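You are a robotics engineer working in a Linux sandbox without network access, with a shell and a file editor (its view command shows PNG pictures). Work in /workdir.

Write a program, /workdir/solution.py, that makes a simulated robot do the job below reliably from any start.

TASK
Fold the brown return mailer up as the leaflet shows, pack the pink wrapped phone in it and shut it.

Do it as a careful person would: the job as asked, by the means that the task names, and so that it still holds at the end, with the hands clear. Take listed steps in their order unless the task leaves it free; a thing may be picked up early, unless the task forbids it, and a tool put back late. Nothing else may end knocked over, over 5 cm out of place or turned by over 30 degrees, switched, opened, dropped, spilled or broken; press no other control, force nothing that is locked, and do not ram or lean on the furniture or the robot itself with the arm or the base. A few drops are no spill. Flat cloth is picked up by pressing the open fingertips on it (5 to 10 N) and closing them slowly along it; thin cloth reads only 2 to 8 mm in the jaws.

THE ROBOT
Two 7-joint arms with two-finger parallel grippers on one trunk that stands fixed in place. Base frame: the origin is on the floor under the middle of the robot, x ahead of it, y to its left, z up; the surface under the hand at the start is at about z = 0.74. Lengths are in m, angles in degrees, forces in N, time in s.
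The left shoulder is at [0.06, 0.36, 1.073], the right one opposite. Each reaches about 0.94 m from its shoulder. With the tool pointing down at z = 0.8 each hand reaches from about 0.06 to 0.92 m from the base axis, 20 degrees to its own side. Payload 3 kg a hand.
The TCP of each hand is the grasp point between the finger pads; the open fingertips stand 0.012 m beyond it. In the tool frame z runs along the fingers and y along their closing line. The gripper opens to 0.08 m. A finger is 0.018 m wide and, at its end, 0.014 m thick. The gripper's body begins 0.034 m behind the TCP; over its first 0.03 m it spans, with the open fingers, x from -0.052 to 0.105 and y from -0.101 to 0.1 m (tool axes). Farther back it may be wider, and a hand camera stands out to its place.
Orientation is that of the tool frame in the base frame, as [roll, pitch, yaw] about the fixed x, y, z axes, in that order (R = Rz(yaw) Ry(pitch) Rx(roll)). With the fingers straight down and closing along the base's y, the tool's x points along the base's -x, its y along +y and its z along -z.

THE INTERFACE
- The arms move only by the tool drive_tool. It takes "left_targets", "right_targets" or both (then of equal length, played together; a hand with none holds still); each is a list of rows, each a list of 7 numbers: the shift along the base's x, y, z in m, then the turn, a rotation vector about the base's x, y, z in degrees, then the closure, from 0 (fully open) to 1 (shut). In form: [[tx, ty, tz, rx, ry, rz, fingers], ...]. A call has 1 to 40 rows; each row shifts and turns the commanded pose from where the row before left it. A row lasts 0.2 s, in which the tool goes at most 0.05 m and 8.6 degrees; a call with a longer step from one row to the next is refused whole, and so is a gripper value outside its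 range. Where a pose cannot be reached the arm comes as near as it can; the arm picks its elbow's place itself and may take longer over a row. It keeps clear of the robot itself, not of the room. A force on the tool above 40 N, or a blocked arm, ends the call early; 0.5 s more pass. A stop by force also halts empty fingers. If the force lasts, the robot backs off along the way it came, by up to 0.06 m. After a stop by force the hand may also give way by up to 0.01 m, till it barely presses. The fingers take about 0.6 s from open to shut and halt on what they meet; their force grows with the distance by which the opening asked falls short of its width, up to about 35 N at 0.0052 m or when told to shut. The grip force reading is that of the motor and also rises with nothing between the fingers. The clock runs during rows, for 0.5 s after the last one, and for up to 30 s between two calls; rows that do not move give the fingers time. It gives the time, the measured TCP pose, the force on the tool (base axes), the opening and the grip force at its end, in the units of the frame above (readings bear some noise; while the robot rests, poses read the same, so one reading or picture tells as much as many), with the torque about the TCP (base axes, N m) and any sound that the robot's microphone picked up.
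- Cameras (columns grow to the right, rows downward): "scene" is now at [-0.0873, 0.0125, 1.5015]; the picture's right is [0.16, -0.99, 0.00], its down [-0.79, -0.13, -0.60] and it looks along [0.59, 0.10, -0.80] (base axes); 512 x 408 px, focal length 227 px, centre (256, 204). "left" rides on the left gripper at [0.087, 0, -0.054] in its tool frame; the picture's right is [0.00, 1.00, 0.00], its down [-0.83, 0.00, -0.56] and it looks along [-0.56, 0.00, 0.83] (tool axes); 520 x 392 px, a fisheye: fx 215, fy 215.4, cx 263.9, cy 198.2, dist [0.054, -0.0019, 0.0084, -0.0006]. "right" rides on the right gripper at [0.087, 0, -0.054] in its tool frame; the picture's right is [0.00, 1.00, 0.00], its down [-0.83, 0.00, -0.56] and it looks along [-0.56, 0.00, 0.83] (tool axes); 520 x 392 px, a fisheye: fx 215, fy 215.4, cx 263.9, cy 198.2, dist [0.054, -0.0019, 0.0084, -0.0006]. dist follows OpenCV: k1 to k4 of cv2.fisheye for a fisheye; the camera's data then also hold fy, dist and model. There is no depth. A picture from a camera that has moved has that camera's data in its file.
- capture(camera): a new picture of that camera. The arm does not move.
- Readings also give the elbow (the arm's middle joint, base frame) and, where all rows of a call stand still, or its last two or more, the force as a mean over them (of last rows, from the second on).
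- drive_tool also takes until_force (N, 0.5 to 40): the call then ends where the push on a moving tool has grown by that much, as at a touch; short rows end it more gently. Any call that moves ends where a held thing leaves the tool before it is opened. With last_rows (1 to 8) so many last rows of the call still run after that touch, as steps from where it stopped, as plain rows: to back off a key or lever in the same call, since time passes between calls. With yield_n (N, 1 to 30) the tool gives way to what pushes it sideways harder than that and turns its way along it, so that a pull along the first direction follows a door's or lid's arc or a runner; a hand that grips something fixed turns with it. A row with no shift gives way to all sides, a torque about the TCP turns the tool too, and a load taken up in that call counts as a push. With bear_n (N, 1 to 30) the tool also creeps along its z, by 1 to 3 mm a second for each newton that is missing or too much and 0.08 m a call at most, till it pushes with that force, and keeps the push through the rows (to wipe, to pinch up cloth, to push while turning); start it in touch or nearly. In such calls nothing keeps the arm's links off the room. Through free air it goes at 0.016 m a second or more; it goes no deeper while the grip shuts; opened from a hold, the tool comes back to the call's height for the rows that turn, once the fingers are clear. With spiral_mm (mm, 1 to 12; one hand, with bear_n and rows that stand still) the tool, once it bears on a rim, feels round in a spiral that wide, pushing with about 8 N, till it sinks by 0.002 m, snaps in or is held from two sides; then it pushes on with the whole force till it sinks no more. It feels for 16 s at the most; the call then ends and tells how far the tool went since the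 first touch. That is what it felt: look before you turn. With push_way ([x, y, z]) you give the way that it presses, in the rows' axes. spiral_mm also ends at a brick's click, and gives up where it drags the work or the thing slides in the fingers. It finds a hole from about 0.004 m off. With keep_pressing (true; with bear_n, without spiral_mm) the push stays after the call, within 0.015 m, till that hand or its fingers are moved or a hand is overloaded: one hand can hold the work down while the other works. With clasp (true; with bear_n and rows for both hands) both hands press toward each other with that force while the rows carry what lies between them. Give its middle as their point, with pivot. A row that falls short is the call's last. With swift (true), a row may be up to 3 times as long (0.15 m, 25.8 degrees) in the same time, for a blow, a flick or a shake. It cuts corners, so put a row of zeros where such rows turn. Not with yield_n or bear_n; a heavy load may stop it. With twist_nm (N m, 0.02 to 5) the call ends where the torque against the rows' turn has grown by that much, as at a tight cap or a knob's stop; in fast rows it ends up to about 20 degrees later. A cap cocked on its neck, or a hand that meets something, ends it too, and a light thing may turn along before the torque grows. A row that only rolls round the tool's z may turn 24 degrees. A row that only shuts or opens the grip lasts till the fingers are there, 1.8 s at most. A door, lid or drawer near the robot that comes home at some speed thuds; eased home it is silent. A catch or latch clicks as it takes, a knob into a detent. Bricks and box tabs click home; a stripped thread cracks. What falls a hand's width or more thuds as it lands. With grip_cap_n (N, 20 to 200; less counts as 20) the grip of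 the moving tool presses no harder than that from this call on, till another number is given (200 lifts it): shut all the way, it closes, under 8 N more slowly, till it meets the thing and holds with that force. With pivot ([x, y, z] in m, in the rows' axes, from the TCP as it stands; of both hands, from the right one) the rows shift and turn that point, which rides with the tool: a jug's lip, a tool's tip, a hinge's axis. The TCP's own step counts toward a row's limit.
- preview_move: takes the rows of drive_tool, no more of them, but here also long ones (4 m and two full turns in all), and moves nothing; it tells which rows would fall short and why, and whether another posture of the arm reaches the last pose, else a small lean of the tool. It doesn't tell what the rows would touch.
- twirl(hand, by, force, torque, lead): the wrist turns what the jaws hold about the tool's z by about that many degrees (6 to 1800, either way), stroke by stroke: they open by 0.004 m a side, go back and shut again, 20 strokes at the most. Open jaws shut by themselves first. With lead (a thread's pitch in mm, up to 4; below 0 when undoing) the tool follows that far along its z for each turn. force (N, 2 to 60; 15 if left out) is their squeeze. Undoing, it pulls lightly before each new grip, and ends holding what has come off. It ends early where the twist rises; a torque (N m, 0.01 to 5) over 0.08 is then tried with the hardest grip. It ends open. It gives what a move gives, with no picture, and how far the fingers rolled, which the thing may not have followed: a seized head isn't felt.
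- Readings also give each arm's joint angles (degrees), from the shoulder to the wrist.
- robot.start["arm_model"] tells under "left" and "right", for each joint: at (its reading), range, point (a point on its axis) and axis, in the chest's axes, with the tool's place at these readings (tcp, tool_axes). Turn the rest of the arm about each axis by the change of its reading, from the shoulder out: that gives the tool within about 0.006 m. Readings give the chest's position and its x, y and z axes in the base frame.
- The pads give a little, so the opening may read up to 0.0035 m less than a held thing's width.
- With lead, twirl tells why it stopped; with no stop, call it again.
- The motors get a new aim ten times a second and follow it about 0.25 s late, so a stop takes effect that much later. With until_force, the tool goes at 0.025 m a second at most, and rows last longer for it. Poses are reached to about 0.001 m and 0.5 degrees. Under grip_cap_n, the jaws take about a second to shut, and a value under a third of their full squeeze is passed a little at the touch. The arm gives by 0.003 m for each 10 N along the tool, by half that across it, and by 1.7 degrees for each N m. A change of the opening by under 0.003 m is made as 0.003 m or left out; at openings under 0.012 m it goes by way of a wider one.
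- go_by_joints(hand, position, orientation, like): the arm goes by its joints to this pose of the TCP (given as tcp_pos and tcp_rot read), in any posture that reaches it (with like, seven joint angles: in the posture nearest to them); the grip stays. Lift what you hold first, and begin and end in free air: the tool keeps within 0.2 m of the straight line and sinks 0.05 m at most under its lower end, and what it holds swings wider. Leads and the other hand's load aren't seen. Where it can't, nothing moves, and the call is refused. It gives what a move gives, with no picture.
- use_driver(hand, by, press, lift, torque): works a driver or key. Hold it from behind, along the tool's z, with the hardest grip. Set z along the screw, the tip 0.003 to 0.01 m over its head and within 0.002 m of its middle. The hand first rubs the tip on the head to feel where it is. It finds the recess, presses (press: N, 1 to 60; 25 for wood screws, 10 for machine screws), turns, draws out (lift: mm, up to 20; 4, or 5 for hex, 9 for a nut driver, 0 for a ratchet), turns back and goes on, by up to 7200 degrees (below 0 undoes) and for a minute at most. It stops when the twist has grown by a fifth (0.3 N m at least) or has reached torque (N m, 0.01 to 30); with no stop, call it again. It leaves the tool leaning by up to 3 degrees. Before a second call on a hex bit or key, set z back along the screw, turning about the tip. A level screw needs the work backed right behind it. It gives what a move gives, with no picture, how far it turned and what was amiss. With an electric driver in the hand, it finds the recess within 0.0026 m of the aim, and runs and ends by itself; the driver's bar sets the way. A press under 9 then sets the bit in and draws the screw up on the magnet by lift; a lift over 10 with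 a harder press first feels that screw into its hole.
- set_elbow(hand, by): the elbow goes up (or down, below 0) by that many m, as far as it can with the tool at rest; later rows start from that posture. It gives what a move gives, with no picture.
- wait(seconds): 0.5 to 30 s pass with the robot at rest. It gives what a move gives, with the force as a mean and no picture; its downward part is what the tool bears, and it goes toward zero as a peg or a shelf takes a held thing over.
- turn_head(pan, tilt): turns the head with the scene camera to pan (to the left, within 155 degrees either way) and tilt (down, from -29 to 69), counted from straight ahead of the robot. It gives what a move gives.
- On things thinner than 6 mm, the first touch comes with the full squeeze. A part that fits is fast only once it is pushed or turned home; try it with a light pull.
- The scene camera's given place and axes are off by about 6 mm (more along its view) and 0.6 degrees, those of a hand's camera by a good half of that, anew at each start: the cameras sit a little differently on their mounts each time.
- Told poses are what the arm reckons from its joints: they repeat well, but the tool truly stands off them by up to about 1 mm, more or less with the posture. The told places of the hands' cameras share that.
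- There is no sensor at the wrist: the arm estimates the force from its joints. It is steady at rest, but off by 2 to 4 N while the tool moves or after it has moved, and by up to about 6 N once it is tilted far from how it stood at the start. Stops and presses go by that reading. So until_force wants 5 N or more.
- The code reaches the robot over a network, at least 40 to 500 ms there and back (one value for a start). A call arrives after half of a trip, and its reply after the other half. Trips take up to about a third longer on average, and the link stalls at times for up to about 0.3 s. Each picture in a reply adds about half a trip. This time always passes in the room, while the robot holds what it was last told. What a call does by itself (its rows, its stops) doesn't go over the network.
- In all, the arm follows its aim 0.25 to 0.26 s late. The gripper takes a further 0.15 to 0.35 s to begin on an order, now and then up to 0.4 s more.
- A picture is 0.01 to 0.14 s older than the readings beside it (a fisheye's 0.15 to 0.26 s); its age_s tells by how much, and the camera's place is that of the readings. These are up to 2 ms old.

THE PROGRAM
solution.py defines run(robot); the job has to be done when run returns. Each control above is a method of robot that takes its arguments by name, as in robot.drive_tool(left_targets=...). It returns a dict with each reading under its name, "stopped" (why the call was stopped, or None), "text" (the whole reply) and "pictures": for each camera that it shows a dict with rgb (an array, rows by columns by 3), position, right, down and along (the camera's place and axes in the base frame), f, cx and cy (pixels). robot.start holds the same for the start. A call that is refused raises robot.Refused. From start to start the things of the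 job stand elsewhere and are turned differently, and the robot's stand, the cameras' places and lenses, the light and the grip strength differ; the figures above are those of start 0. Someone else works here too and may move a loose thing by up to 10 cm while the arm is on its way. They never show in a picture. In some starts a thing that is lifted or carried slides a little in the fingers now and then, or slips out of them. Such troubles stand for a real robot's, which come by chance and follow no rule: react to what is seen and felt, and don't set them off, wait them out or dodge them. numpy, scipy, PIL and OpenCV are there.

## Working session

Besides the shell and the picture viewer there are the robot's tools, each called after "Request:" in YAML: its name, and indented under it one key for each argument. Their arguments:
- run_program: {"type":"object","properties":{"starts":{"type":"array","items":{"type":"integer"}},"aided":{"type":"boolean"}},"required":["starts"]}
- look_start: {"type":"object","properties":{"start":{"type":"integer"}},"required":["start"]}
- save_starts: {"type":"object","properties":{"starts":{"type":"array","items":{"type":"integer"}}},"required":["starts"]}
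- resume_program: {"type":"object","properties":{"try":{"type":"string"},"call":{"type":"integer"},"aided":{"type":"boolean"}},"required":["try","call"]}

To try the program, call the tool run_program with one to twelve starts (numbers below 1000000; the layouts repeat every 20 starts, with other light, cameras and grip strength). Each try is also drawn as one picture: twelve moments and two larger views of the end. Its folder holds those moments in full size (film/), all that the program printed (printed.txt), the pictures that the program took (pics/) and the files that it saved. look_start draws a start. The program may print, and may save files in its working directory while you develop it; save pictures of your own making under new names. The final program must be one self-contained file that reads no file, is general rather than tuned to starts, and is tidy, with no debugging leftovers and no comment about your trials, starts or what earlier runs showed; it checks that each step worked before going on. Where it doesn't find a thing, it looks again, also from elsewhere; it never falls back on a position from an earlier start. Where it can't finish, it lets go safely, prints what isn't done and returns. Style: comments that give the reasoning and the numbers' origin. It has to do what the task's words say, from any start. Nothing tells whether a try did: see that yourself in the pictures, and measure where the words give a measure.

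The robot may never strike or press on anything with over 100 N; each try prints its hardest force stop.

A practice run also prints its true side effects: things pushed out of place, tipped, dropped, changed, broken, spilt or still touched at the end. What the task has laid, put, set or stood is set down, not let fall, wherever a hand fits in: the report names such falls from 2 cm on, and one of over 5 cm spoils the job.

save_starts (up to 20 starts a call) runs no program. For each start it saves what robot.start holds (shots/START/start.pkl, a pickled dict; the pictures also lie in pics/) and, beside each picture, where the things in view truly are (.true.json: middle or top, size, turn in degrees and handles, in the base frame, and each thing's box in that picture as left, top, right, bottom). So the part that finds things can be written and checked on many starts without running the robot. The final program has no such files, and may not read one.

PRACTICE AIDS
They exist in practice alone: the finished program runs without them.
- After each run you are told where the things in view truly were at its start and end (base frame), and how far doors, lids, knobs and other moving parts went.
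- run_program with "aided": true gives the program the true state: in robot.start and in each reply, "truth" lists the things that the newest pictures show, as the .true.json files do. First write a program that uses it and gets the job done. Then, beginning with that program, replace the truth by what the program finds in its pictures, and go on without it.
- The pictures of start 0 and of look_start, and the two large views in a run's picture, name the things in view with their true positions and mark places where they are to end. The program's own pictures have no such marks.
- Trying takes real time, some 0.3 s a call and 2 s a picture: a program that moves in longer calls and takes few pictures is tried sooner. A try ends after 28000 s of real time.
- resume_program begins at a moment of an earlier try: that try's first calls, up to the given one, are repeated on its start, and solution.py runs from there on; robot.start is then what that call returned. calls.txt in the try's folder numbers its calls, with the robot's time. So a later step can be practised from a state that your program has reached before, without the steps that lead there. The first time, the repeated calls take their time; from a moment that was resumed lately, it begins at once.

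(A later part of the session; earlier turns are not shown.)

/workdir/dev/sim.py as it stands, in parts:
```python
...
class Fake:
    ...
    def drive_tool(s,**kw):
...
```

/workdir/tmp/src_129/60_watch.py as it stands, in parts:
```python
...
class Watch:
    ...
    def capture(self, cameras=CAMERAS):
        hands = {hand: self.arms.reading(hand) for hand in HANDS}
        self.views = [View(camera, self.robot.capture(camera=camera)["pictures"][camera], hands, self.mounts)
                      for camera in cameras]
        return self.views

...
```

```bash
cd /workdir; awk '{printf "%s:%s%s ", $1, int($2), substr($4,1,1)}' runs/131_start219/calls.txt | cut -c1-4200 | tail -c 1900; echo; echo; awk '{printf "%s:%s%s ", $1, int($2), substr($4,1,1)}' runs/131_start213/calls.txt | cut -c1-1300
```

```text
 277:497d 278:499d 279:501d 280:503d 281:504d 282:506d 283:507d 284:509d 285:511d 286:513d 287:515d 288:516d 289:518g 290:519g 291:521d 292:523d 293:525d 294:526c 295:526c 296:526c 297:528g 298:529g 299:531d 300:532d 301:534g 302:535g 303:535c 304:535c 305:535c 306:537d 307:539d 308:542d 309:544d 310:546d 311:548d 312:552d 313:555d 314:560d 315:562d 316:563d 317:565d 318:566d 319:568d 320:569d 321:571d 322:572d 323:573d 324:576d 325:577d 326:579d 327:581d 328:583d 329:585d 330:587d 331:588d 332:591d 333:592d 334:594d 335:595d 336:596g 337:597g 338:599d 339:601d 340:603d 341:603c 342:604c 343:604c 344:606g 345:607g 346:609d 347:610d 348:611c 349:611c 350:611c 351:613d 352:614d 353:616d 354:618d 355:619g 356:620d 357:621c 358:623d 359:625d 360:626d 361:634d 362:636d 363:638d 364:640d 365:640c 366:644d 367:645d 368:647d 369:648g 370:649g 371:651d 372:653d 373:653c 374:653c 375:653c 376:656d 377:658d 378:660d 379:661d 380:663d 381:664g 382:664c 383:664c 384:664c 385:666d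 386:667d 387:668d 388:672d 389:673d 390:675d 391:677d 392:678g 393:679g 394:681d 395:683g 396:684d 397:684c 398:685c 399:685c 400:687g 401:688g 402:690d 403:691g 404:693g 405:694d 406:696g 407:697g 408:699d 409:700g 410:700c 411:700c 412:700c 413:702d 414:704d 415:706d 416:711d 417:713d 418:714d 419:718d 420:721d 421:722g 422:723d 423:725d 424:727g 425:729d 426:729c 427:729c 428:729c 429:731g 430:733g 431:734g 432:736d 433:737g 434:738g 435:740d 436:741g 437:742g 438:744d 439:744c 440:744c 441:744c 442:746d 443:748d 444:749d 445:755d 446:756d 447:757d 448:758d 449:762d 450:764d 451:766d 452:768d 453:770d 454:772d 455:772c 456:772c 457:772c 458:774g 459:775g 460:777d 461:778d 462:780d 463:782g 464:783g 465:785d 466:787g 467:789g 468:791g 469:791c 470:792c 471:792c 472:799d 473:803d 474:804d 475:806d 476:808d 477:809d 478:810d 479:811d 480:812d 481:815d 482:817d 483:819g 484:820g 485:822d 486:824d 487:826d


1:1d 2:5d 3:6t 4:6c 5:6c 6:7c 7:11g 8:13g 9:15d 10:17d 11:17c 12:17c 13:18c 14:20g 15:21g 16:23g 17:25d 18:27d 19:28g 20:29d 21:31d 22:32d 23:33d 24:34d 25:35d 26:36d 27:38d 28:42d 29:43g 30:46d 31:46c 32:46c 33:47c 34:51d 35:52g 36:54g 37:55d 38:57d 39:57c 40:60d 41:61d 42:63d 43:66d 44:68d 45:69d 46:71d 47:72g 48:73g 49:75d 50:78d 51:80d 52:80c 53:80c 54:81c 55:84g 56:85g 57:86g 58:87g 59:90d 60:91g 61:93d 62:94g 63:96g 64:98d 65:99g 66:99c 67:99c 68:99c 69:102d 70:110d 71:111d 72:113d 73:116d 74:117g 75:118g 76:120d 77:120c 78:120c 79:121c 80:124g 81:126d 82:128g 83:130d 84:132d 85:132c 86:132c 87:132c 88:135d 89:144d 90:146d 91:147d 92:149d 93:150g 94:152g 95:154d 96:156d 97:156c 98:157c 99:157c 100:159g 101:160g 102:161g 103:162g 104:164d 105:167d 106:168g 107:170d 108:171g 109:171c 110:172c 111:172c 112:175d 113:178d 114:182d 115:184d 116:189d 117:194d 118:196d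 119:199d 120:200d 121:203d 122:205g 123:206d 124:208d 125:208c 126:209c 127:209c 128:212d 129:213g 130:215d 131:217d 132:219d 133:219c 134:219c 135:219c 136:223d 137:225d 138:229d 139:231d 140:234d 141:238d 142:240d 143:245d 144:249d 145:253d 146:257d 147:264d 148:279w 149:283d 150:284d 151:286d 152:288g 153:290d 154:290c 155:290c 156:290c 157:293d 158:295g 159:296g 160:297g 161:300d 162:301g 163:303d 164:305g 165:30
```

```bash
cd /workdir; cat > solution.py <<'E'
def run(robot):
    s=robot.start
    print(s['text'][:900])
    d=robot.capture(camera='left'); d=robot.capture(camera='scene')
    for t in d.get('truth',[]):
        if t['name'] in('brown return mailer','pink wrapped phone'): print(t)
E
```

```text
(no output)
```

Request:
resume_program:
  try: "131_start219"
  call: 389
  aided: true

```text
start 219: the program ran to its end; ended at 674 s after 2 calls; force stops 1, the hardest at 40 N; side effects: return box front is still touched; picture: runs/137_start219/film.png
truly, at the start (base frame, m): brown return mailer middle [0.358, 0.084, 0.741], turned -77.0 degrees; pink wrapped phone middle [0.436, -0.154, 0.751], turned 120.0 degrees; brown return mailer inside top [0.362, 0.085, 0.743], turned -77.0 degrees; red front shell middle [0.464, -0.318, 0.751], turned -90.0 degrees; leaflet middle [0.736, 0.17, 0.873], turned -98.0 degrees; brown return mailer right inner wall middle [0.396, -0.078, 0.741], turned to 0.0 degrees (shut 90.0, open 0.0); brown return mailer right back ear middle [0.455, -0.008, 0.741], turned to 0.0 degrees (shut 90.0, open 0.0); brown return mailer right wall top middle [0.391, -0.054, 0.741], turned to 0.0 degrees (shut 90.0, open 0.0); brown return mailer right lid wing middle [0.525, 0.023, 0.741], turned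 to 0.0 degrees (shut 90.0, open 0.0); green keypad board middle [0.464, -0.403, 0.754], turned -90.0 degrees; brown return mailer tuck flap middle [0.568, 0.133, 0.741], turned to -0.0 degrees (shut 90.0, open 0.0); brown return mailer left lid wing middle [0.48, 0.213, 0.741], turned to 0.0 degrees (shut 90.0, open 0.0); brown return mailer right outer wall middle [0.385, -0.029, 0.741], turned to -0.0 degrees (shut 90.0, open 0.0); tape dispenser middle [0.81, -0.23, 0.776], turned -98.0 degrees; brown return mailer lid middle [0.501, 0.118, 0.741], turned to -0.0 degrees (shut 90.0, open 0.0); white keypad middle [0.324, -0.318, 0.756], turned -90.0 degrees
truly, at the end (base frame, m): brown return mailer middle [0.368, 0.08, 0.742], turned -90.0 degrees; pink wrapped phone middle [0.37, 0.08, 0.754], turned 89.0 degrees; brown return mailer inside top [0.372, 0.08, 0.743], turned -90.0 degrees; brown return mailer front wall middle [0.316, 0.08, 0.764], turned to 89.0 degrees (shut 90.0, open 0.0); brown return mailer left front ear middle [0.339, 0.17, 0.763], turned to 89.4 degrees (shut 90.0, open 0.0); brown return mailer left inner wall middle [0.368, 0.167, 0.765], turned to 86.8 degrees (shut 90.0, open 0.0); brown return mailer left wall top middle [0.368, 0.171, 0.787], turned to 92.3 degrees (shut 90.0, open 0.0); brown return mailer left outer wall middle [0.368, 0.174, 0.764], turned to 89.4 degrees (shut 90.0, open 0.0); brown return mailer back wall middle [0.42, 0.08, 0.764], turned to 89.3 degrees (shut 90.0, open 0.0); brown return mailer right front ear middle [0.338, -0.01, 0.763], turned to 89.4 degrees (shut 90.0, open 0.0); brown return mailer right inner wall middle [0.368, -0.006, 0.765], turned to 90.0 degrees (shut 90.0, open 0.0); brown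 return mailer right wall top middle [0.368, -0.01, 0.787], turned to 89.1 degrees (shut 90.0, open 0.0); brown return mailer right outer wall middle [0.368, -0.013, 0.764], turned to 89.3 degrees (shut 90.0, open 0.0); brown return mailer lid middle [0.446, 0.08, 0.829], turned to -30.8 degrees (shut 90.0, open 0.0); brown return mailer right back ear middle [0.398, -0.01, 0.763], turned to 89.4 degrees (shut 90.0, open 0.0); brown return mailer left lid wing middle [0.448, 0.178, 0.831], turned to -0.3 degrees (shut 90.0, open 0.0)
truly, parts that move: brown return mailer right inner wall turns from 90 (shut) to 0 (open) degrees: 0 at the start, 0 to 99 on the way, 90 at the end; brown return mailer right back ear turns from 90 (shut) to 0 (open) degrees: 0 at the start, -20.5 to 161.4 on the way, 89.4 at the end; brown return mailer right wall top turns from 90 (shut) to 0 (open) degrees: 0 at the start, 0 to 98.3 on the way, 89.1 at the end; brown return mailer right lid wing turns from 90 (shut) to 0 (open) degrees: 0 at the start, 0 to 0.2 on the way, 0 at the end; brown return mailer tuck flap turns from 90 (shut) to 0 (open) degrees: -0 at the start, -0 to 2.4 on the way, 0.8 at the end; brown return mailer left lid wing turns from 90 (shut) to 0 (open) degrees: 0 at the start, -0.3 to 0.6 on the way, -0.3 at the end; brown return mailer right outer wall turns from 90 (shut) to 0 (open) degrees: -0 at the start, -0 to 90.6 on the way, 89.3 at the end; brown return mailer lid turns from 90 (shut) to 0 (open) degrees: -0 at the start, -62 to 7.9 on the way, -30.8 at the end
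t: 673.4
left_tcp_pos: [0.3165, 0.1115, 0.7833]
left_tcp_rot: [178.1, 4.0, 89.8]
left_ft_force: [-1.4, -0.4, -1.1]
left_wrist_torque: [0.09, -0.14, 0.03]
left_gripper_width: 0.0025
left_grasp_force: 38.8
left_joint angles: [137.3, -43.7, -114.3, 154.9, -89.9, 35.7, 13.0]
left_elbow: [0.2901, 0.47, 1.2781]
right_tcp_pos: [0.4296, -0.3815, 1.0749]
right_tcp_rot: [-179.8, 0.0, -90.2]
right_ft_force: [-0.8, 0.9, -1.0]
right_wrist_torque: [-0.12, -0.13, 0.12]
right_gripper_width: 0.08
right_grasp_force: 0.0
right_joint angles: [-115.1, 61.8, 125.0, 145.4, -46.6, 84.0, -52.7]
right_elbow: [0.0131, -0.621, 1.264]
left joints allow a turn about the tool's z of: [220.0, -100.0]
chest position: [0.0002, -0.0, 1.0731]
chest axes: [[1.0, 0.0, -0.0002], [0.0, 1.0, 0.0], [0.0002, 0.0, 1.0]]
head pan, tilt: [8.0, 56.1]
stops so far: 1, the hardest at 40 N
stopped in row 1 (left hand): the force on the 
{'name': 'brown return mailer', 'centre': [0.368, 0.08, 0.742], 'size': [0.186, 0.103, 0.003], 'yaw': -90.0, 'tilt': 0, 'foot_top_z': [0.74, 0.743]}
{'name': 'pink wrapped phone', 'centre': [0.37, 0.079, 0.754], 'size': [0.126, 0.056, 0.022], 'yaw': 89.0, 'tilt': 0, 'foot_top_z': [0.743, 0.765]}
```

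```bash
cd /workdir; ls runs/137_start219/pics; cat > solution.py <<'E'
def run(robot):
    s=robot.start
    print('\n'.join(l for l in s['text'].split('\n') if not l.startswith(('right','chest'))))
    d=robot.turn_head(pan=45,tilt=60); d=robot.capture(camera='scene')
    for dz in (0,0,-.001,-.001,-.001):
        d=robot.drive_tool(left_targets=[[0,0,dz,0,0,0,1]]*1+[[0,0,0,0,0,0,1]]*2)
        print(d['left_tcp_pos'],d['left_ft_force'],d['left_joint angles'],d['stopped'])
E
grep -n "^LEADING\|^STEADYING" -B2 -A1 src/*.py | cut -c1-170; grep -n "def lid_needs" -A16 src/50_table.py; grep -n "def best_spot" -A32 src/50_table.py
```

```text
439_left.json
439_left.png
440_scene.json
440_scene.png
src/40_poses.py-134-
src/40_poses.py-135-
src/40_poses.py:136:STEADYING = on_front_wall(-58, 36, 31, 44)  # leans out of the way of the hand with the phone
src/40_poses.py:137:LEADING = on_front_wall(-30, 4, 31, 36)  # beside the notch; the inner finger stays over the phone
src/40_poses.py-138-
165:def lid_needs():
166-    """Creasing the wings and the tuck flap, and shutting the lid."""
167-    hands = [(LEFT, LEADING), (RIGHT, on_tuck(30, 45).moved(-50 * Y)), (LEFT, hooking(LEFT, 30).moved(30 * Y))]
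168-    hands += [(hand_at(side), folding_wing(side, -20, 24).moved(side * 40 * X)) for side in SIDES]
169-    hands += [(LEFT, on_lid_top(1, -35, 60, 50)), (RIGHT, on_lid_top(-1, -15, 60, 50))]
170-    card = block_points(vec(-96, -55), vec(96, 55), 20)
171-    return Needs(-90, card, hands, [vec(x, y) for x in (-70, 70) for y in (-50, 45)])
172-
173-
174-def touch_needs(yaw):
175-    """The ways in which both hands can touch the flat blank, side by side."""
176-    choices = []
177-    for pair in (((0, -40), (0, 180)), ((-120, 0), (120, 0)), ((-120, 0), (60, 160)), ((120, 0), (-60, 160)),
178-                 ((-115, -70), (115, 70)), ((115, -70), (-115, 70))):
179-        left, right = sorted((vec(*point, 2 * HALF_CARD) for point in pair), key=lambda point: -(spin(Z, yaw) @ point)[1])
180-        line = (left - right) / np.linalg.norm(left - right)
181-        if (spin(Z, yaw) @ line)[1] > cos(60):
128:    def best_spot(self, choices, liked, reach=200):
129-        """The needs and the origin that leave most room; at a tie, the first choice, near liked."""
130-        origins = liked + square(reach, 10)
131-        margin = np.array([self.margin(needs, origins) for needs in choices])
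132-        toll = [0.4 * needs.cramp(origins) + 2 * rank for rank, needs in enumerate(choices)]
133-        merit = np.minimum(margin, 18) - toll - 0.04 * np.linalg.norm(origins - liked, axis=1)
134-        choice, place = np.unravel_index(merit.argmax(), merit.shape)
135-        if margin[choice, place] < -5:
136-            raise Snag("there is no room on the table to work")
137-        return choices[choice], origins[place]
138-
139-
140-def wall_needs():
141-    """Raising the front and back walls, the lid pointing to the robot's left."""
142-    hands = [(RIGHT, on_front(20).moved(-25 * Y)), (LEFT, on_back(5).moved(25 * Y)), (RIGHT, BACK_HOLD),
143-             (RIGHT, prising(0, 0)), (LEFT, on_back(125))]
144-    # The side flaps sweep a circle when the blank is turned afterwards.
145-    circle = np.array([spin(Z, -angle) @ vec(x, y) for angle in range(0, 91, 6)
146-                       for x in (-187, 187) for y in (-46, 46)])
147-    return Needs(0, np.vstack([BLANK, circle]), hands, [vec(-160, -50), vec(-160, 50), vec(0, 100), vec(60, -60)])
148-
149-
150-def side_needs(yaw):
151-    """Folding the ears and side walls and packing, the front wall facing the robot."""
152-    hands = [(RIGHT, on_phone(Phone(vec(0, 0), 0), X)), (LEFT, LEADING)]
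153-    for side in SIDES:
154-        worker, holder = hand_at(side), hand_at(-side)
155-        hands += [(worker, under_side(side, 16).moved(side * 25 * X)), (worker, raising_side(side, 22).moved(side * 15 * X)),
156-                  (worker, behind_lid(side, 135, 162)), (holder, ear_hold(side)), (holder, on_front_wall(-56 * side, 27, 27, 48))]
157-        for wall in (-1, 1):
158-            hands += [(worker, at_ear(side, wall, *at, 85)) for at in ((58, -20), (33, -20), (58, 46))]
159-            hands += [(worker, past_ear(side, wall, 34, 20))]
160-    card = np.vstack([block_points(vec(-191, -55), vec(191, 55), 20),
```

Request:
resume_program:
  try: "131_start219"
  call: 388

```text
start 219: the program ran to its end; ended at 680 s after 7 calls; force stops 0; side effects: return box front is still touched; picture: runs/138_start219/film.png
truly, at the start (base frame, m): brown return mailer middle [0.358, 0.084, 0.741], turned -77.0 degrees; pink wrapped phone middle [0.436, -0.154, 0.751], turned 120.0 degrees; brown return mailer inside top [0.362, 0.085, 0.743], turned -77.0 degrees; red front shell middle [0.464, -0.318, 0.751], turned -90.0 degrees; leaflet middle [0.736, 0.17, 0.873], turned -98.0 degrees; brown return mailer right inner wall middle [0.396, -0.078, 0.741], turned to 0.0 degrees (shut 90.0, open 0.0); brown return mailer right back ear middle [0.455, -0.008, 0.741], turned to 0.0 degrees (shut 90.0, open 0.0); brown return mailer right wall top middle [0.391, -0.054, 0.741], turned to 0.0 degrees (shut 90.0, open 0.0); brown return mailer right lid wing middle [0.525, 0.023, 0.741], turned to 0.0 degrees (shut 90.0, open 0.0); green keypad board middle [0.464, -0.403, 0.754], turned -90.0 degrees; brown return mailer tuck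 flap middle [0.568, 0.133, 0.741], turned to -0.0 degrees (shut 90.0, open 0.0); brown return mailer left lid wing middle [0.48, 0.213, 0.741], turned to 0.0 degrees (shut 90.0, open 0.0); brown return mailer right outer wall middle [0.385, -0.029, 0.741], turned to -0.0 degrees (shut 90.0, open 0.0); tape dispenser middle [0.81, -0.23, 0.776], turned -98.0 degrees; brown return mailer lid middle [0.501, 0.118, 0.741], turned to -0.0 degrees (shut 90.0, open 0.0); white keypad middle [0.324, -0.318, 0.756], turned -90.0 degrees
truly, at the end (base frame, m): brown return mailer middle [0.368, 0.08, 0.742], turned -90.0 degrees; pink wrapped phone middle [0.37, 0.08, 0.754], turned 89.0 degrees; brown return mailer inside top [0.372, 0.08, 0.743], turned -90.0 degrees; brown return mailer front wall middle [0.316, 0.081, 0.764], turned to 89.0 degrees (shut 90.0, open 0.0); brown return mailer left front ear middle [0.338, 0.171, 0.763], turned to 89.4 degrees (shut 90.0, open 0.0); brown return mailer left inner wall middle [0.368, 0.167, 0.765], turned to 86.8 degrees (shut 90.0, open 0.0); brown return mailer left wall top middle [0.368, 0.171, 0.786], turned to 92.3 degrees (shut 90.0, open 0.0); brown return mailer left outer wall middle [0.368, 0.174, 0.764], turned to 89.3 degrees (shut 90.0, open 0.0); brown return mailer left back ear middle [0.398, 0.171, 0.763], turned to 89.4 degrees (shut 90.0, open 0.0); brown return mailer back wall middle [0.42, 0.08, 0.764], turned to 89.3 degrees (shut 90.0, open 0.0); brown return mailer right front ear middle [0.338, -0.01, 0.763], turned to 89.4 degrees (shut 90.0, open 0.0); brown return mailer right inner wall middle [0.368, -0.006, 0.765], turned to 90.0 degrees (shut 90.0, open 0.0); brown return mailer right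 wall top middle [0.368, -0.01, 0.787], turned to 89.1 degrees (shut 90.0, open 0.0); brown return mailer right outer wall middle [0.368, -0.013, 0.764], turned to 89.3 degrees (shut 90.0, open 0.0); brown return mailer lid middle [0.446, 0.08, 0.829], turned to -30.8 degrees (shut 90.0, open 0.0); brown return mailer right back ear middle [0.398, -0.01, 0.763], turned to 89.4 degrees (shut 90.0, open 0.0)
truly, parts that move: brown return mailer right inner wall turns from 90 (shut) to 0 (open) degrees: 0 at the start, 0 to 99 on the way, 90 at the end; brown return mailer right back ear turns from 90 (shut) to 0 (open) degrees: 0 at the start, -20.5 to 161.4 on the way, 89.4 at the end; brown return mailer right wall top turns from 90 (shut) to 0 (open) degrees: 0 at the start, 0 to 98.3 on the way, 89.1 at the end; brown return mailer right lid wing turns from 90 (shut) to 0 (open) degrees: 0 at the start, 0 to 0.2 on the way, 0 at the end; brown return mailer tuck flap turns from 90 (shut) to 0 (open) degrees: -0 at the start, -0 to 2.4 on the way, 0.8 at the end; brown return mailer left lid wing turns from 90 (shut) to 0 (open) degrees: 0 at the start, -0.3 to 0.6 on the way, -0.3 at the end; brown return mailer right outer wall turns from 90 (shut) to 0 (open) degrees: -0 at the start, -0 to 90.6 on the way, 89.3 at the end; brown return mailer lid turns from 90 (shut) to 0 (open) degrees: -0 at the start, -62 to 7.9 on the way, -30.8 at the end
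t: 672.4
left_tcp_pos: [0.3161, 0.1114, 0.7864]
left_tcp_rot: [178.1, 4.0, 89.8]
left_ft_force: [-0.3, 0.6, -1.8]
left_wrist_torque: [-0.11, 0.05, -0.1]
left_gripper_width: 0.0025
left_grasp_force: 38.8
left_joint angles: [136.7, -43.3, -113.5, 155.2, -89.1, 35.7, 12.6]
left_elbow: [0.2871, 0.47, 1.2801]
left joints allow a turn about the tool's z of: [220.0, -110.0]
head pan, tilt: [8.0, 56.1]
[0.3166, 0.1116, 0.7863] [-0.2, 0.7, -2.0] [136.7, -43.4, -113.5, 155.1, -89.1, 35.7, 12.5] None
[0.3166, 0.1116, 0.7863] [-0.2, 0.7, -2.1] [136.7, -43.4, -113.5, 155.1, -89.1, 35.7, 12.5] None
[0.3162, 0.1119, 0.7849] [-0.8, 0.3, -1.1] [137.0, -43.5, -113.9, 155.1, -89.5, 35.7, 12.8] None
[0.3161, 0.1119, 0.7839] [-1.3, 0.0, -0.6] [137.1, -43.6, -114.1, 155.0, -89.8, 35.7, 12.9] None
[0.316, 0.1118, 0.7834] [-1.2, -0.2, -0.4] [137.3, -43.7, -114.2, 154.9, -89.8, 35.8, 13.0] None
```

```bash
cd /workdir; ls runs/138_start219/pics runs/138_start219/film | head -30; python3 -c "
from PIL import Image
import glob
a=Image.open(glob.glob('runs/138_start219/pics/*scene.png')[-1]).convert('RGB'); a=a.resize((1024,816)); a.save('tmp/v.png')"; grep -n "def swing_elbow" -A32 src/10_arms.py; grep -n "ELBOWS" src/*.py | head -3
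```

```text
runs/138_start219/film:
00_0s.png
01_22s.png
02_60s.png
03_84s.png
04_113s.png
05_161s.png
06_220s.png
07_308s.png
08_382s.png
09_473s.png
10_650s.png
11_680s.png

runs/138_start219/pics:
439_scene.json
439_scene.png
208:    def swing_elbow(self, hand, swing, slack):
209-        """With the hand in free air; in steps of 18 degrees, which keep it within 20 mm of its place."""
210-        angles = np.array(self.reply[hand + "_joint angles"])
211-        limits = np.transpose(self.robot.start["arm_model"][hand]["range"]) + [[3], [-3]]
212-        tool, now = self.model(hand, angles)
213-        # From an upper arm that leans back, the shoulder would roll over. Only the left arm may.
214-        if abs(now - swing) < slack or (hand == RIGHT and angles[1] < 0 and angles[0] > -90):
215-            return
216-        for goal in steps(now, swing, 18):
217-            def error(trial):
218-                there, swung = self.model(hand, trial)
219-                return np.r_[there - tool, 0.1 * (swung - goal)]  # the swing yields at a joint's end
220-
221-            like = least_squares(error, np.clip(angles, *limits), bounds=limits, max_nfev=60).x
222-            if np.abs(like - angles).max() < 4:
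223-                break
224-            if not self.go_by_joints(hand, self.reading(hand), like):
225-                break
226-            angles = like
227-
228-    def go_by_joints(self, hand, pose, like):
229-        """To a pose in the base frame. Tells whether the robot found a way."""
230-        orientation = Rotation.from_matrix(pose.R).as_euler("xyz", degrees=True)
231-        try:
232-            self.take(self.robot.go_by_joints(hand=hand, position=(pose.p / 1000).tolist(),
233-                                              orientation=orientation.tolist(), like=[float(a) for a in like]))
234-        except self.robot.Refused:
235-            return False
236-        self.resync(hand)
237-        return True
238-
src/10_arms.py:15:ELBOWS = {LEFT: 42, RIGHT: 35}
src/60_watch.py:86:                    self.set_elbow(hand, stage[hand], ELBOWS[hand], 14)
src/60_watch.py:220:            self.set_elbow(hand, targets[hand], elbows.get(hand, ELBOWS[hand]), 6)
```

View /workdir/tmp/v.png

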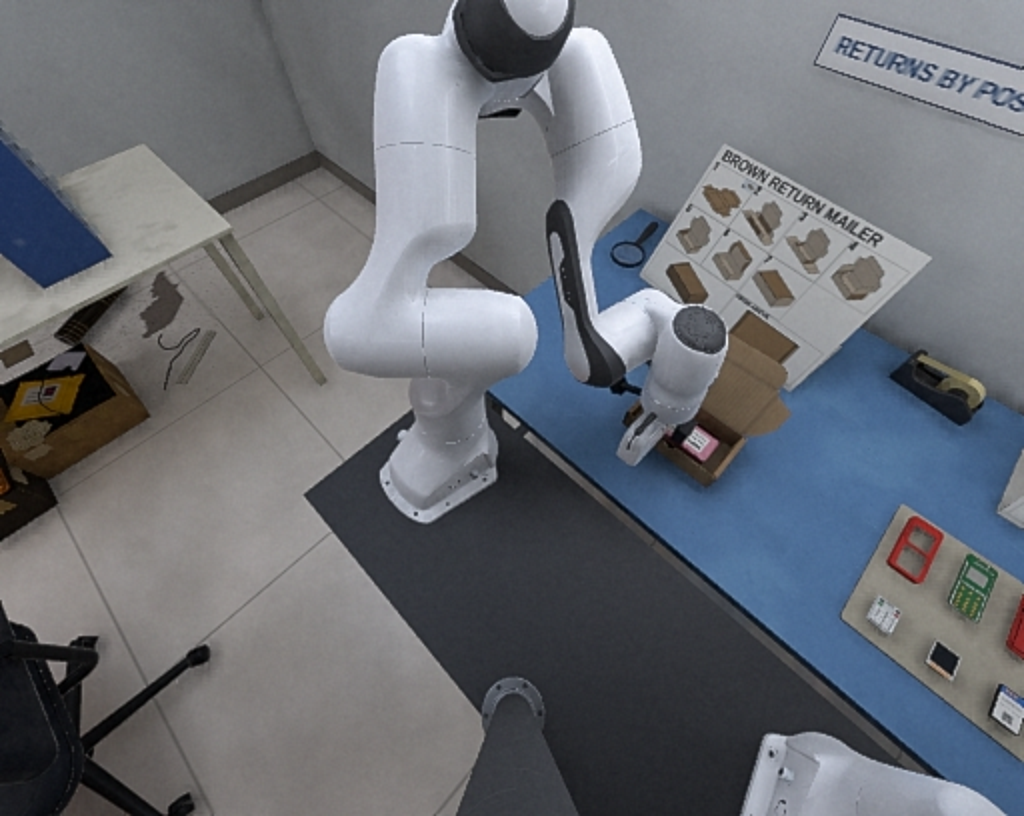

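```bash
cd /workdir; cat > solution.py <<'E'
def run(robot):
    s=robot.start
    print('\n'.join(l for l in s['text'].split('\n') if not l.startswith(('chest'))))
    for c in ('scene','left','right'): robot.capture(camera=c)
E
grep -n "def pinning" -A10 src/40_poses.py; grep -n "def holding" -A12 src/40_poses.py; grep -n "def on_front(" -A14 src/40_poses.py
```

```text
32:def pinning(pose, height=22):
33-    """The arm is stiffer at the first touch than at rest, so the overtravel is slow."""
34-    return [pose.moved(Z * (height + 9)), pose.moved(Z * 11).slow(8), pose.slow(1.3)]
35-
36-
37-def sweeping(crease, outward, length, angle, lean, inset, width):
38-    """Fingers that fold a flap: first its edge rides up their face, then they ride on the flap."""
39-    if angle + lean < 90:
40-        point = outer_face(crease, outward, Z, angle, length) - inset * (outward * sin(lean) + Z * cos(lean))
41-    else:
42-        point = outer_face(crease, outward, Z, angle, length - inset)
27:def holding(x, y, toward, lean, width):
28-    """Open fingertips that pin the flat card. 7 mm of overtravel make about 18 N."""
29-    return touching(vec(x, y, 2 * HALF_CARD - 7), leaning(toward, lean, toward), width, HALF_FINGER)
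30-
31-
32-def pinning(pose, height=22):
33-    """The arm is stiffer at the first touch than at rest, so the overtravel is slow."""
34-    return [pose.moved(Z * (height + 9)), pose.moved(Z * 11).slow(8), pose.slow(1.3)]
35-
36-
37-def sweeping(crease, outward, length, angle, lean, inset, width):
38-    """Fingers that fold a flap: first its edge rides up their face, then they ride on the flap."""
39-    if angle + lean < 90:
90:def on_front(angle):
91-    # Over 26 degrees of lean the camera would meet the table, until the wall has risen.
92-    return sweeping(FRONT_CREASE, -Y, FRONT_HEIGHT, angle, np.interp(angle, (22, 60, 100, 140), (26, 35, 35, 26)),
93-                    np.interp(angle, (22, 45, 130), (7, 6, 11)), 70)
94-
95-
96-def on_back(angle, radius=None):
97-    """The back wall is raised by way of the lid, which stays in line with it."""
98-    inset = np.interp(angle, (45, 85, 135), (9, 14, 90)) if radius is None else LID_FLAP - radius
99-    return sweeping(BACK_CREASE, Y, LID_FLAP, angle, np.interp(angle, (10, 30, 90, 135), (26, 45, 48, 25)),
100-                    inset, 70)
101-
102-
103-BACK_HOLD = holding(-160, 0, -X, 22, 72)  # on the near side flap, out of the way of the falling lid
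104-
```

Request:
resume_program:
  try: "131_start213"
  call: 117

```text
start 213: the program ran to its end; ended at 195 s after 3 calls; force stops 1, the hardest at 40 N; side effects: return box is still touched; return box front is still touched; picture: runs/139_start213/film.png
truly, at the start (base frame, m): brown return mailer middle [0.504, 0.242, 0.741], turned -57.0 degrees; pink wrapped phone middle [0.4, -0.144, 0.751], turned 35.0 degrees; brown return mailer inside top [0.507, 0.244, 0.743], turned -57.0 degrees; brown return mailer left lid wing middle [0.575, 0.405, 0.741], turned to 0.0 degrees (shut 90.0, open 0.0); brown return mailer left back ear middle [0.504, 0.376, 0.741], turned to 0.0 degrees (shut 90.0, open 0.0); brown return mailer lid middle [0.627, 0.322, 0.741], turned to -0.0 degrees (shut 90.0, open 0.0); brown return mailer left wall top middle [0.427, 0.361, 0.741], turned to 0.0 degrees (shut 90.0, open 0.0); brown return mailer left outer wall middle [0.441, 0.34, 0.741], turned to -0.0 degrees (shut 90.0, open 0.0); brown return mailer left inner wall middle [0.413, 0.382, 0.741], turned to 0.0 degrees (shut 90.0, open 0.0); brown return mailer back wall middle [0.566, 0.283, 0.741], turned to -0.0 degrees (shut 90.0, open 0.0); brown return mailer tuck flap middle [0.685, 0.359, 0.741], turned to -0.0 degrees (shut 90.0, open 0.0); brown return mailer left front ear middle [0.382, 0.297, 0.741], turned to -0.0 degrees (shut 90.0, open 0.0); brown return mailer right front ear middle [0.504, 0.109, 0.741], turned to -0.0 degrees (shut 90.0, open 0.0); brown return mailer right inner wall middle [0.595, 0.102, 0.741], turned to 0.0 degrees (shut 90.0, open 0.0); brown return mailer right wall top middle [0.581, 0.123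, 0.741], turned to 0.0 degrees (shut 90.0, open 0.0); brown return mailer right lid wing middle [0.681, 0.241, 0.741], turned to 0.0 degrees (shut 90.0, open 0.0)
truly, at the end (base frame, m): brown return mailer middle [0.459, 0.121, 0.743], turned 1.0 degrees; pink wrapped phone middle [0.632, -0.201, 0.751], turned 30.0 degrees; brown return mailer inside top [0.459, 0.125, 0.744], turned 1.0 degrees; brown return mailer front wall middle [0.46, 0.049, 0.753], turned to 20.0 degrees (shut 90.0, open 0.0); brown return mailer back wall middle [0.458, 0.195, 0.746], turned to 12.3 degrees (shut 90.0, open 0.0); brown return mailer left front ear middle [0.348, 0.049, 0.752], turned to 0.0 degrees (shut 90.0, open 0.0); brown return mailer right outer wall middle [0.575, 0.122, 0.743], turned to 1.0 degrees (shut 90.0, open 0.0); brown return mailer right front ear middle [0.572, 0.051, 0.753], turned to 0.2 degrees (shut 90.0, open 0.0); brown return mailer right wall top middle [0.601, 0.123, 0.744], turned to 0.0 degrees (shut 90.0, open 0.0); brown return mailer right back ear middle [0.57, 0.195, 0.745], turned to 0.1 degrees (shut 90.0, open 0.0); brown return mailer left outer wall middle [0.343, 0.12, 0.743], turned to 1.1 degrees (shut 90.0, open 0.0); brown return mailer right inner wall middle [0.626, 0.123, 0.744], turned to 0.0 degrees (shut 90.0, open 0.0); brown return mailer left wall top middle [0.317, 0.12, 0.744], turned to -0.0 degrees (shut 90.0, open 0.0); brown return mailer left back ear middle [0.346, 0.192, 0.745], turned to 0.0 degrees (shut 90.0, open 0.0); brown return mailer lid middle [0.458, 0.266, 0.759], turned to 0.3 degrees (shut 90.0, open 0.0); brown return mailer left inner wall middle [0.292, 0.119, 0.744], turned to 0.0 degrees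 (shut 90.0, open 0.0)
truly, parts that move: brown return mailer left lid wing turns from 90 (shut) to 0 (open) degrees: 0 at the start, 0 to 0.1 on the way, 0.1 at the end; brown return mailer left back ear turns from 90 (shut) to 0 (open) degrees: 0 at the start, 0 to 0 on the way, 0 at the end; brown return mailer lid turns from 90 (shut) to 0 (open) degrees: -0 at the start, -0 to 0.5 on the way, 0.3 at the end; brown return mailer left wall top turns from 90 (shut) to 0 (open) degrees: 0 at the start, 0 to 0 on the way, -0 at the end; brown return mailer left outer wall turns from 90 (shut) to 0 (open) degrees: -0 at the start, -0 to 2 on the way, 1.1 at the end; brown return mailer left inner wall turns from 90 (shut) to 0 (open) degrees: 0 at the start, 0 to 0 on the way, 0 at the end; brown return mailer back wall turns from 90 (shut) to 0 (open) degrees: -0 at the start, -0 to 38.1 on the way, 12.3 at the end; brown return mailer tuck flap turns from 90 (shut) to 0 (open) degrees: -0 at the start, -0 to -0 on the way, 0 at the end
t: 194.1
left_tcp_pos: [0.48, 0.1063, 0.7596]
left_tcp_rot: [180.0, 24.1, 90.8]
left_ft_force: [0.2, 2.4, 5.1]
left_wrist_torque: [0.13, -0.06, 0.03]
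left_gripper_width: 0.0641
left_grasp_force: 0.2
left_joint angles: [144.4, -51.7, -133.1, 135.1, -67.6, 11.7, -24.0]
left_elbow: [0.3249, 0.4758, 1.225]
right_tcp_pos: [0.4371, 0.0197, 0.7555]
right_tcp_rot: [-179.8, 26.0, -89.2]
right_ft_force: [-1.1, -1.9, -1.0]
right_wrist_torque: [-0.23, -0.08, 0.05]
right_gripper_width: 0.0705
right_grasp_force: 0.1
right_joint angles: [-20.8, 59.2, 48.8, 126.5, -84.2, 14.6, 0.9]
right_elbow: [0.3622, -0.408, 1.1878]
left joints allow a turn about the tool's z of: [190.0, -200.0]
head pan, tilt: [8.1, 56.0]
stops so far: 1, the hardest at 40 N
stopped in row 19 (left hand): the force on the tool passed its limit at 40 N (the readings are from after the stop); the commanded pose is now the measured one
```

```bash
cd /workdir; ./mk.sh; python3 - <<'E'
import json,glob,numpy as np
for run in sorted(glob.glob('runs/10[5-8]_*')+glob.glob('runs/130_*')):
    try: L=[json.loads(l) for l in open(run+'/log.jsonl')]
    except: continue
    w=[e['n'] for e in L if e['call']=='wait']
    if not w: continue
    seq=[e for e in L if w[0]-11<=e['n']<w[0] and 'left' in e.get('sum',{})]
    print(run[5:],[round(e['left_ft_force'][2]) for e in seq],[round(e['left_tcp_pos'][2]*1000,1) for e in seq],[e['stopped'] for e in L if e.get('stopped')])
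E
grep -n "def move" -A62 src/10_arms.py
```

```text
built 2094
105_start19 [19, 20, 19] [757.5, 757.5, 757.4] ['stopped in row 11 (left hand): the force on the tool passed its limit at 40 N (the readings are from after the stop); the commanded pose is now the measured one', 'stopped in row 16 (right hand): the force on the tool passed its limit at 40 N (the readings are from after the stop); the commanded pose is now the measured one', 'stopped in row 2 (right hand): the held thing left the tool; the commanded pose is now the measured one', 'stopped in row 4 (left hand): the held thing left the tool; the commanded pose is now the measured one', 'stopped in row 36 (right hand): the held thing left the tool; the commanded pose is now the measured one', 'stopped in row 4 (left hand): the force on the tool passed its limit at 42 N (the readings are from after the stop); the commanded pose is now the measured one']
105_start9 [0, 21, 20, 17] [809.9, 757.3, 757.3, 757.2] []
106_start14 [24, 23, 20] [757.8, 758.1, 758.0] ['stopped in row 7 (left hand): the force on the tool passed its limit at 40 N (the readings are from after the stop); the commanded pose is now the measured one', 'stopped in row 3 (right hand): the held thing left the tool; the commanded pose is now the measured one', 'stopped in row 2 (left hand): the held thing left the tool; the commanded pose is now the measured one', 'stopped in row 37 (right hand): the force on the tool passed its limit at 43 N (the readings are from after the stop); the commanded pose is now the measured one']
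106_start18 [1, 18, 18, 18] [810.7, 757.6, 757.5, 757.6] ['stopped in row 2 (right hand): the held thing left the tool; the commanded pose is now the measured one', 'stopped in row 2 (right hand): the force on the tool passed its limit at 42 N (the readings are from after the stop); the commanded pose is now the measured one']
106_start23 [21, 17, 18] [757.7, 757.8, 757.7] ['stopped in row 2 (right hand): the held thing left the tool; the commanded pose is now the measured one', 'stopped in row 2 (right hand): the held thing left the tool; the commanded pose is now the measured one', 'stopped in row 3 (right hand): the held thing left the tool; the commanded pose is now the measured one', 'stopped in row 4 (left hand): the held thing left the tool; the commanded pose is now the measured one']
106_start25 [0, 21, 20, 19] [809.9, 757.5, 757.6, 757.4] ['stopped in row 2 (right hand): the held thing left the tool; the commanded pose is now the measured one', 'stopped in row 6 (left hand): the held thing left the tool; the commanded pose is now the measured one']
106_start27 [20, 20, 17] [757.5, 757.7, 757.5] ['stopped in row 2 (right hand): the held thing left the tool; the commanded pose is now the measured one', 'stopped in row 1 (left hand): the held thing left the tool; the commanded pose is now the measured one']
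106_start39 [19, 19, 17] [757.4, 757.4, 757.4] ['stopped in row 37 (right hand): the force on the tool passed its limit at 40 N (the readings are from after the stop); the commanded pose is now the measured one']
107_start42 [20, 18, 19] [757.5, 757.7, 757.5] ['stopped in row 3 (right hand): the held thing left the tool; the commanded pose is now the measured one', 'stopped in row 4 (right hand): the held thing left the tool; the commanded pose is now the measured one']
107_start49 [1, 16, 16] [811.4, 757.5, 757.5] ['stopped in row 20 (left hand): the force on the tool passed its limit at 40 N (the readings are from after the stop); the commanded pose is now the measured one', 'stopped in row 20 (left hand): the force on the tool passed its limit at 40 N (the readings are from after the stop); the commanded pose is now the measured one', 'stopped in row 3 (right hand): the held thing left the tool; the commanded pose is now the measured one', 'stopped in row 4 (left hand): the held thing left the tool; the commanded pose is now the measured one']
107_start50 [-1, 23, 15, 17] [810.4, 757.2, 757.3, 757.4] ['stopped in row 2 (right hand): the held thing left the tool; the commanded pose is now the measured one', 'stopped in row 2 (left hand): the held thing left the tool; the commanded pose is now the measured one']
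107_start54 [22, 20, 18] [757.4, 757.2, 757.2] ['stopped in row 2 (right hand): the held thing left the tool; the commanded pose is now the measured one', 'stopped in row 1 (right hand): the held thing left the tool; the commanded pose is now the measured one', 'stopped in row 2 (left hand): the held thing left the tool; the commanded pose is now the measured one', 'stopped in row 3 (left hand): the held thing left the tool; the commanded pose is now the measured one']
107_start55 [0, 1, 16, 16] [960.8, 811.3, 757.7, 757.5] ['stopped in row 20 (left hand): the force on the tool passed its limit at 40 N (the readings are from after the stop); the commanded pose is now the measured one', 'stopped in row 3 (right hand): the held thing left the tool; the commanded pose is now the measured one', 'stopped in row 2 (left hand): the held thing left the tool; the commanded pose is now the measured one', 'stopped in row 4 (left hand): the held thing left the tool; the commanded pose is now the measured one']
107_start59 [21, 20, 17] [757.5, 757.5, 757.6] []
108_start41 [-1, 17, 17, 19] [810.6, 757.3, 757.1, 757.2] ['stopped in row 2 (right hand): the held thing left the tool; the commanded pose is now the measured one', 'stopped in row 3 (left hand): the held thing left the tool; the commanded pose is now the measured one']
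108_start43 [23, 19, 16] [757.2, 757.0, 757.2] ['stopped in row 3 (right hand): the held thing left the tool; the commanded pose is now the measured one']
108_start44 [17, 16, 17] [757.4, 757.3, 757.6] ['stopped in row 2 (right hand): the held thing left the tool; the commanded pose is now the measured one', 'stopped in row 2 (right hand): the held thing left the tool; the commanded pose is now the measured one', 'stopped in row 4 (left hand): the held thing left the tool; the commanded pose is now the measured one', 'stopped in row 3 (left hand): the held thing left the tool; the commanded pose is now the measured one']
108_start45 [23, 18, 20] [757.3, 757.3, 757.5] ['stopped in row 3 (left hand): the held thing left the tool; the commanded pose is now the measured one']
108_start46 [20, 17, 16] [757.6, 757.7, 757.7] ['stopped in row 3 (right hand): the held thing left the tool; the commanded pose is now the measured one', 'stopped in row 4 (left hand): the held thing left the tool; the commanded pose is now the measured one']
108_start48 [20, 17, 17] [757.5, 757.3, 757.3] ['stopped in row 4 (right hand): the held thing left the tool; the commanded pose is now the measured one', 'stopped in row 3 (left hand): the held thing left the tool; the commanded pose is now the measured one']
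108_start53 [21, 20, 20] [756.7, 756.5, 756.5] ['stopped in row 19 (left hand): the force on the tool passed its limit at 40 N (the readings are from after the stop); the commanded pose is now the measured one', 'stopped in row 1 (right hand): the held thing left the tool; the commanded pose is now the measured one', 'stopped in row 2 (left hand): the held thing left the tool; the commanded pose is now the measured one']
130_start203 [21, 18, 17] [757.7, 757.7, 757.6] ['stopped in row 2 (right hand): the held thing left the tool; the commanded pose is now the measured one', 'stopped in row 2 (right hand): the held thing left the tool; the commanded pose is now the measured one', 'stopped in row 2 (left hand): the held thing left the tool; the commanded pose is now the measured one']
130_start206 [17, 14, 14] [757.6, 757.6, 757.7] ['stopped in row 2 (right hand): the held thing left the tool; the commanded pose is now the measured one', 'stopped in row 2 (left hand): the held thing left the tool; the commanded pose is now the measured one']
130_start208 [20, 17, 18] [757.3, 757.4, 757.5] ['stopped in row 2 (right hand): the held thing left the tool; the commanded pose is now the measured one', 'stopped in row 2 (left hand): the held thing left the tool; the commanded pose is now the measured one']
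26:    def moved(self, shift):
27-        return self._replace(p=self.p + shift)
28-
29-    def at_least(self, height):
30-        return self.moved(Z * max(height - self.p[2], 0))
31-
32-    def backed(self, distance):
33-        """Drawn back along the fingers."""
34-        return self.moved(-distance * self.R[:, 2])
35-
36-    def turned(self, turn, about=(0, 0, 0)):
37-        return self._replace(p=about + turn @ (self.p - about), R=turn @ self.R)
38-
39-    def halfway_to(self, other):
40-        turn = Rotation.from_matrix(other.R @ self.R.T).as_rotvec()
41-        return other._replace(p=(self.p + other.p) / 2, R=Rotation.from_rotvec(turn / 2).as_matrix() @ self.R)
42-
43-    def away_from(self, other):
44-        """A degree counts as 2 mm."""
45-        return max(np.linalg.norm(self.p - other.p), 2 * np.degrees(Rotation.from_matrix(self.R @ other.R.T).magnitude()))
46-
47-    def jaws(self, width):
48-        return self._replace(w=width)
49-
50-    def slow(self, speed):
51-        return self._replace(speed=speed)
52-
53-
54-class Leg(NamedTuple):
55-    step: np.ndarray
56-    count: int
57-    end: Pose
58-
59-
60-def leaning(toward, degrees, camera):
61-    """A hand whose wrist leans that far toward a level direction, its camera on the given side."""
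62-    z = -Z * cos(degrees) - np.asarray(toward) * sin(degrees)
63-    x = camera - z * (camera @ z)
64-    x = x / np.linalg.norm(x)
65-    return np.column_stack([x, np.cross(z, x), z])
66-
67-
68-def upright(camera):
69-    return leaning(X, 0, camera)
70-
71-
72-def touching(point, R, width, corner=0.0):
73-    """The pose whose fingertips are at point; corner picks their edge along the tool's x."""
74-    return Pose(point - R @ (corner, 0, TIP), R, width)
75-
76-
77-def descent(pose, height=22):
78-    """Down to a pose on the table or the card: the last 7 mm slowly, as the arm lags its aim."""
79-    return [pose.moved(Z * height).slow(25), pose.moved(Z * 7).slow(8), pose.slow(2)]
80-
81-
82-class Arms:
83-    """Moves the hands through poses that are given in the current frame."""
84-
85-    def __init__(self, robot):
86-        self.robot = robot
87-        self.reply = robot.start
88-        self.clicks = 0
--
136:    def move(self, ways, still=0):
137-        """Play a list of poses for each hand named, pose for pose in step; then stand still."""
138-        legs = {hand: self.legs(hand, way) for hand, way in ways.items()}
139-        counts = [max(leg.count for leg in pair if leg) for pair in zip_longest(*legs.values())]
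140-        rows = {}
141-        for hand, own in legs.items():
142-            rows[hand] = [[*(leg.step / count).tolist(), float(np.clip(1 - leg.end.w / OPEN, 0, 1))]
143-                          for leg, count in zip(own, counts) for _ in range(count)]
144-            rows[hand] += [[0.0] * 6 + rows[hand][-1][6:]] * (sum(counts) + still - len(rows[hand]))
145-        ends = {hand: own[-1].end for hand, own in legs.items()}
146-        for first in range(0, sum(counts) + still, 40):
147-            self.take(self.robot.drive_tool(
148-                **{hand + "_targets": own[first:first + 40] for hand, own in rows.items()}))
149-            if self.reply["stopped"] or "out of reach" in self.reply["text"]:
150-                return self.cut_short(ways, ends, still)
151-        self.aim.update(ends)
152-
153-    def cut_short(self, ways, ends, still):
154-        for hand in ways:
155-            self.aim[hand] = self.reading(hand).jaws(ends[hand].w)
156-        why = self.reply["stopped"]
157-        if not why:
158-            raise OutOfReach(ways)
159-        # Card that gives way between closing jaws is reported as lost, though nothing was held.
160-        if "left the tool" not in why or max(np.linalg.norm(ends[hand].p - self.aim[hand].p) for hand in ways) > 15:
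161-            raise Snag(why)
162-        self.move({hand: [way[-1].slow(5)] for hand, way in ways.items()}, still)
163-
164-    def reach(self, targets, within):
165-        """A move through free air, which an arm that falls short may go on with."""
166-        for _ in range(3):
167-            with suppress(OutOfReach):
168-                self.move({hand: [pose] for hand, pose in targets.items()}, still=2)
169-            targets = {hand: pose for hand, pose in targets.items() if self.actual(hand).away_from(pose) > within}
170-            if not targets:
171-                return
172-            for hand in targets:
173-                self.resync(hand)
174-        raise OutOfReach(targets)
175-
176-    def take(self, reply):
177-        self.reply = reply
178-        self.clicks += "click" in reply["text"]
179-
180-    def go(self, hand, way, still=0):
181-        self.move({hand: way}, still)
182-
183-    def grip(self, hand, width):
184-        """Two more rows pass, since the jaws begin up to 0.4 s late."""
185-        self.go(hand, [self.aimed(hand).jaws(width)], still=2)
186-
187-    def wait(self, seconds):
188-        self.take(self.robot.wait(seconds=seconds))
189-
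190-    def model(self, hand, angles):
191-        """By the robot's model of an arm: the tool's pose as mm, and the elbow's swing."""
192-        model = self.robot.start["arm_model"][hand]
193-        joints, tool = np.array(model["point"]), Pose(np.array(model["tcp"]), np.transpose(model["tool_axes"]))
194-        for index in reversed(range(len(joints))):
195-            turn, about = spin(model["axis"][index], angles[index] - model["at"][index]), joints[index].copy()
196-            tool, joints[index:] = tool.turned(turn, about), about + (joints[index:] - about) @ turn.T
197-        elbow, wrist = joints[3] - joints[0], joints[4] - joints[0]
198-        aside = np.cross(Z, wrist)
```

```bash
cd /workdir; cat > solution.py <<'E'
import numpy as np
def run(robot):
    def mv(d,n,still=0,**kw):
        rows=[[*(np.array(d)/1000/n).tolist(),0,0,0,0.2]]*n+[[0,0,0,0,0,0,0.2]]*still
        return robot.drive_tool(left_targets=rows,**kw)
    p=np.array(robot.start['left_tcp_pos'])*1000; print(p.round(1),robot.start['left_ft_force'])
    r=mv([0,0,766-p[2]],3,2)
    for speed in (1.3,0.7):
      for goal in (753,754.5):
        out=[]
        for uf in (38,32,27,22):
            z=r['left_tcp_pos'][2]*1000
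            r=mv([0,0,goal-z],int(np.ceil((z-goal)/speed)),0,until_force=uf)
            out.append((uf,bool(r['stopped']),round(r['left_tcp_pos'][2]*1000,1),r['left_ft_force'][2]))
            r=mv([0,0,12],3,1); r=mv([0,0,764-r['left_tcp_pos'][2]*1000],3,2)
        print(speed,goal,out)
E
```

```text
(no output)
```

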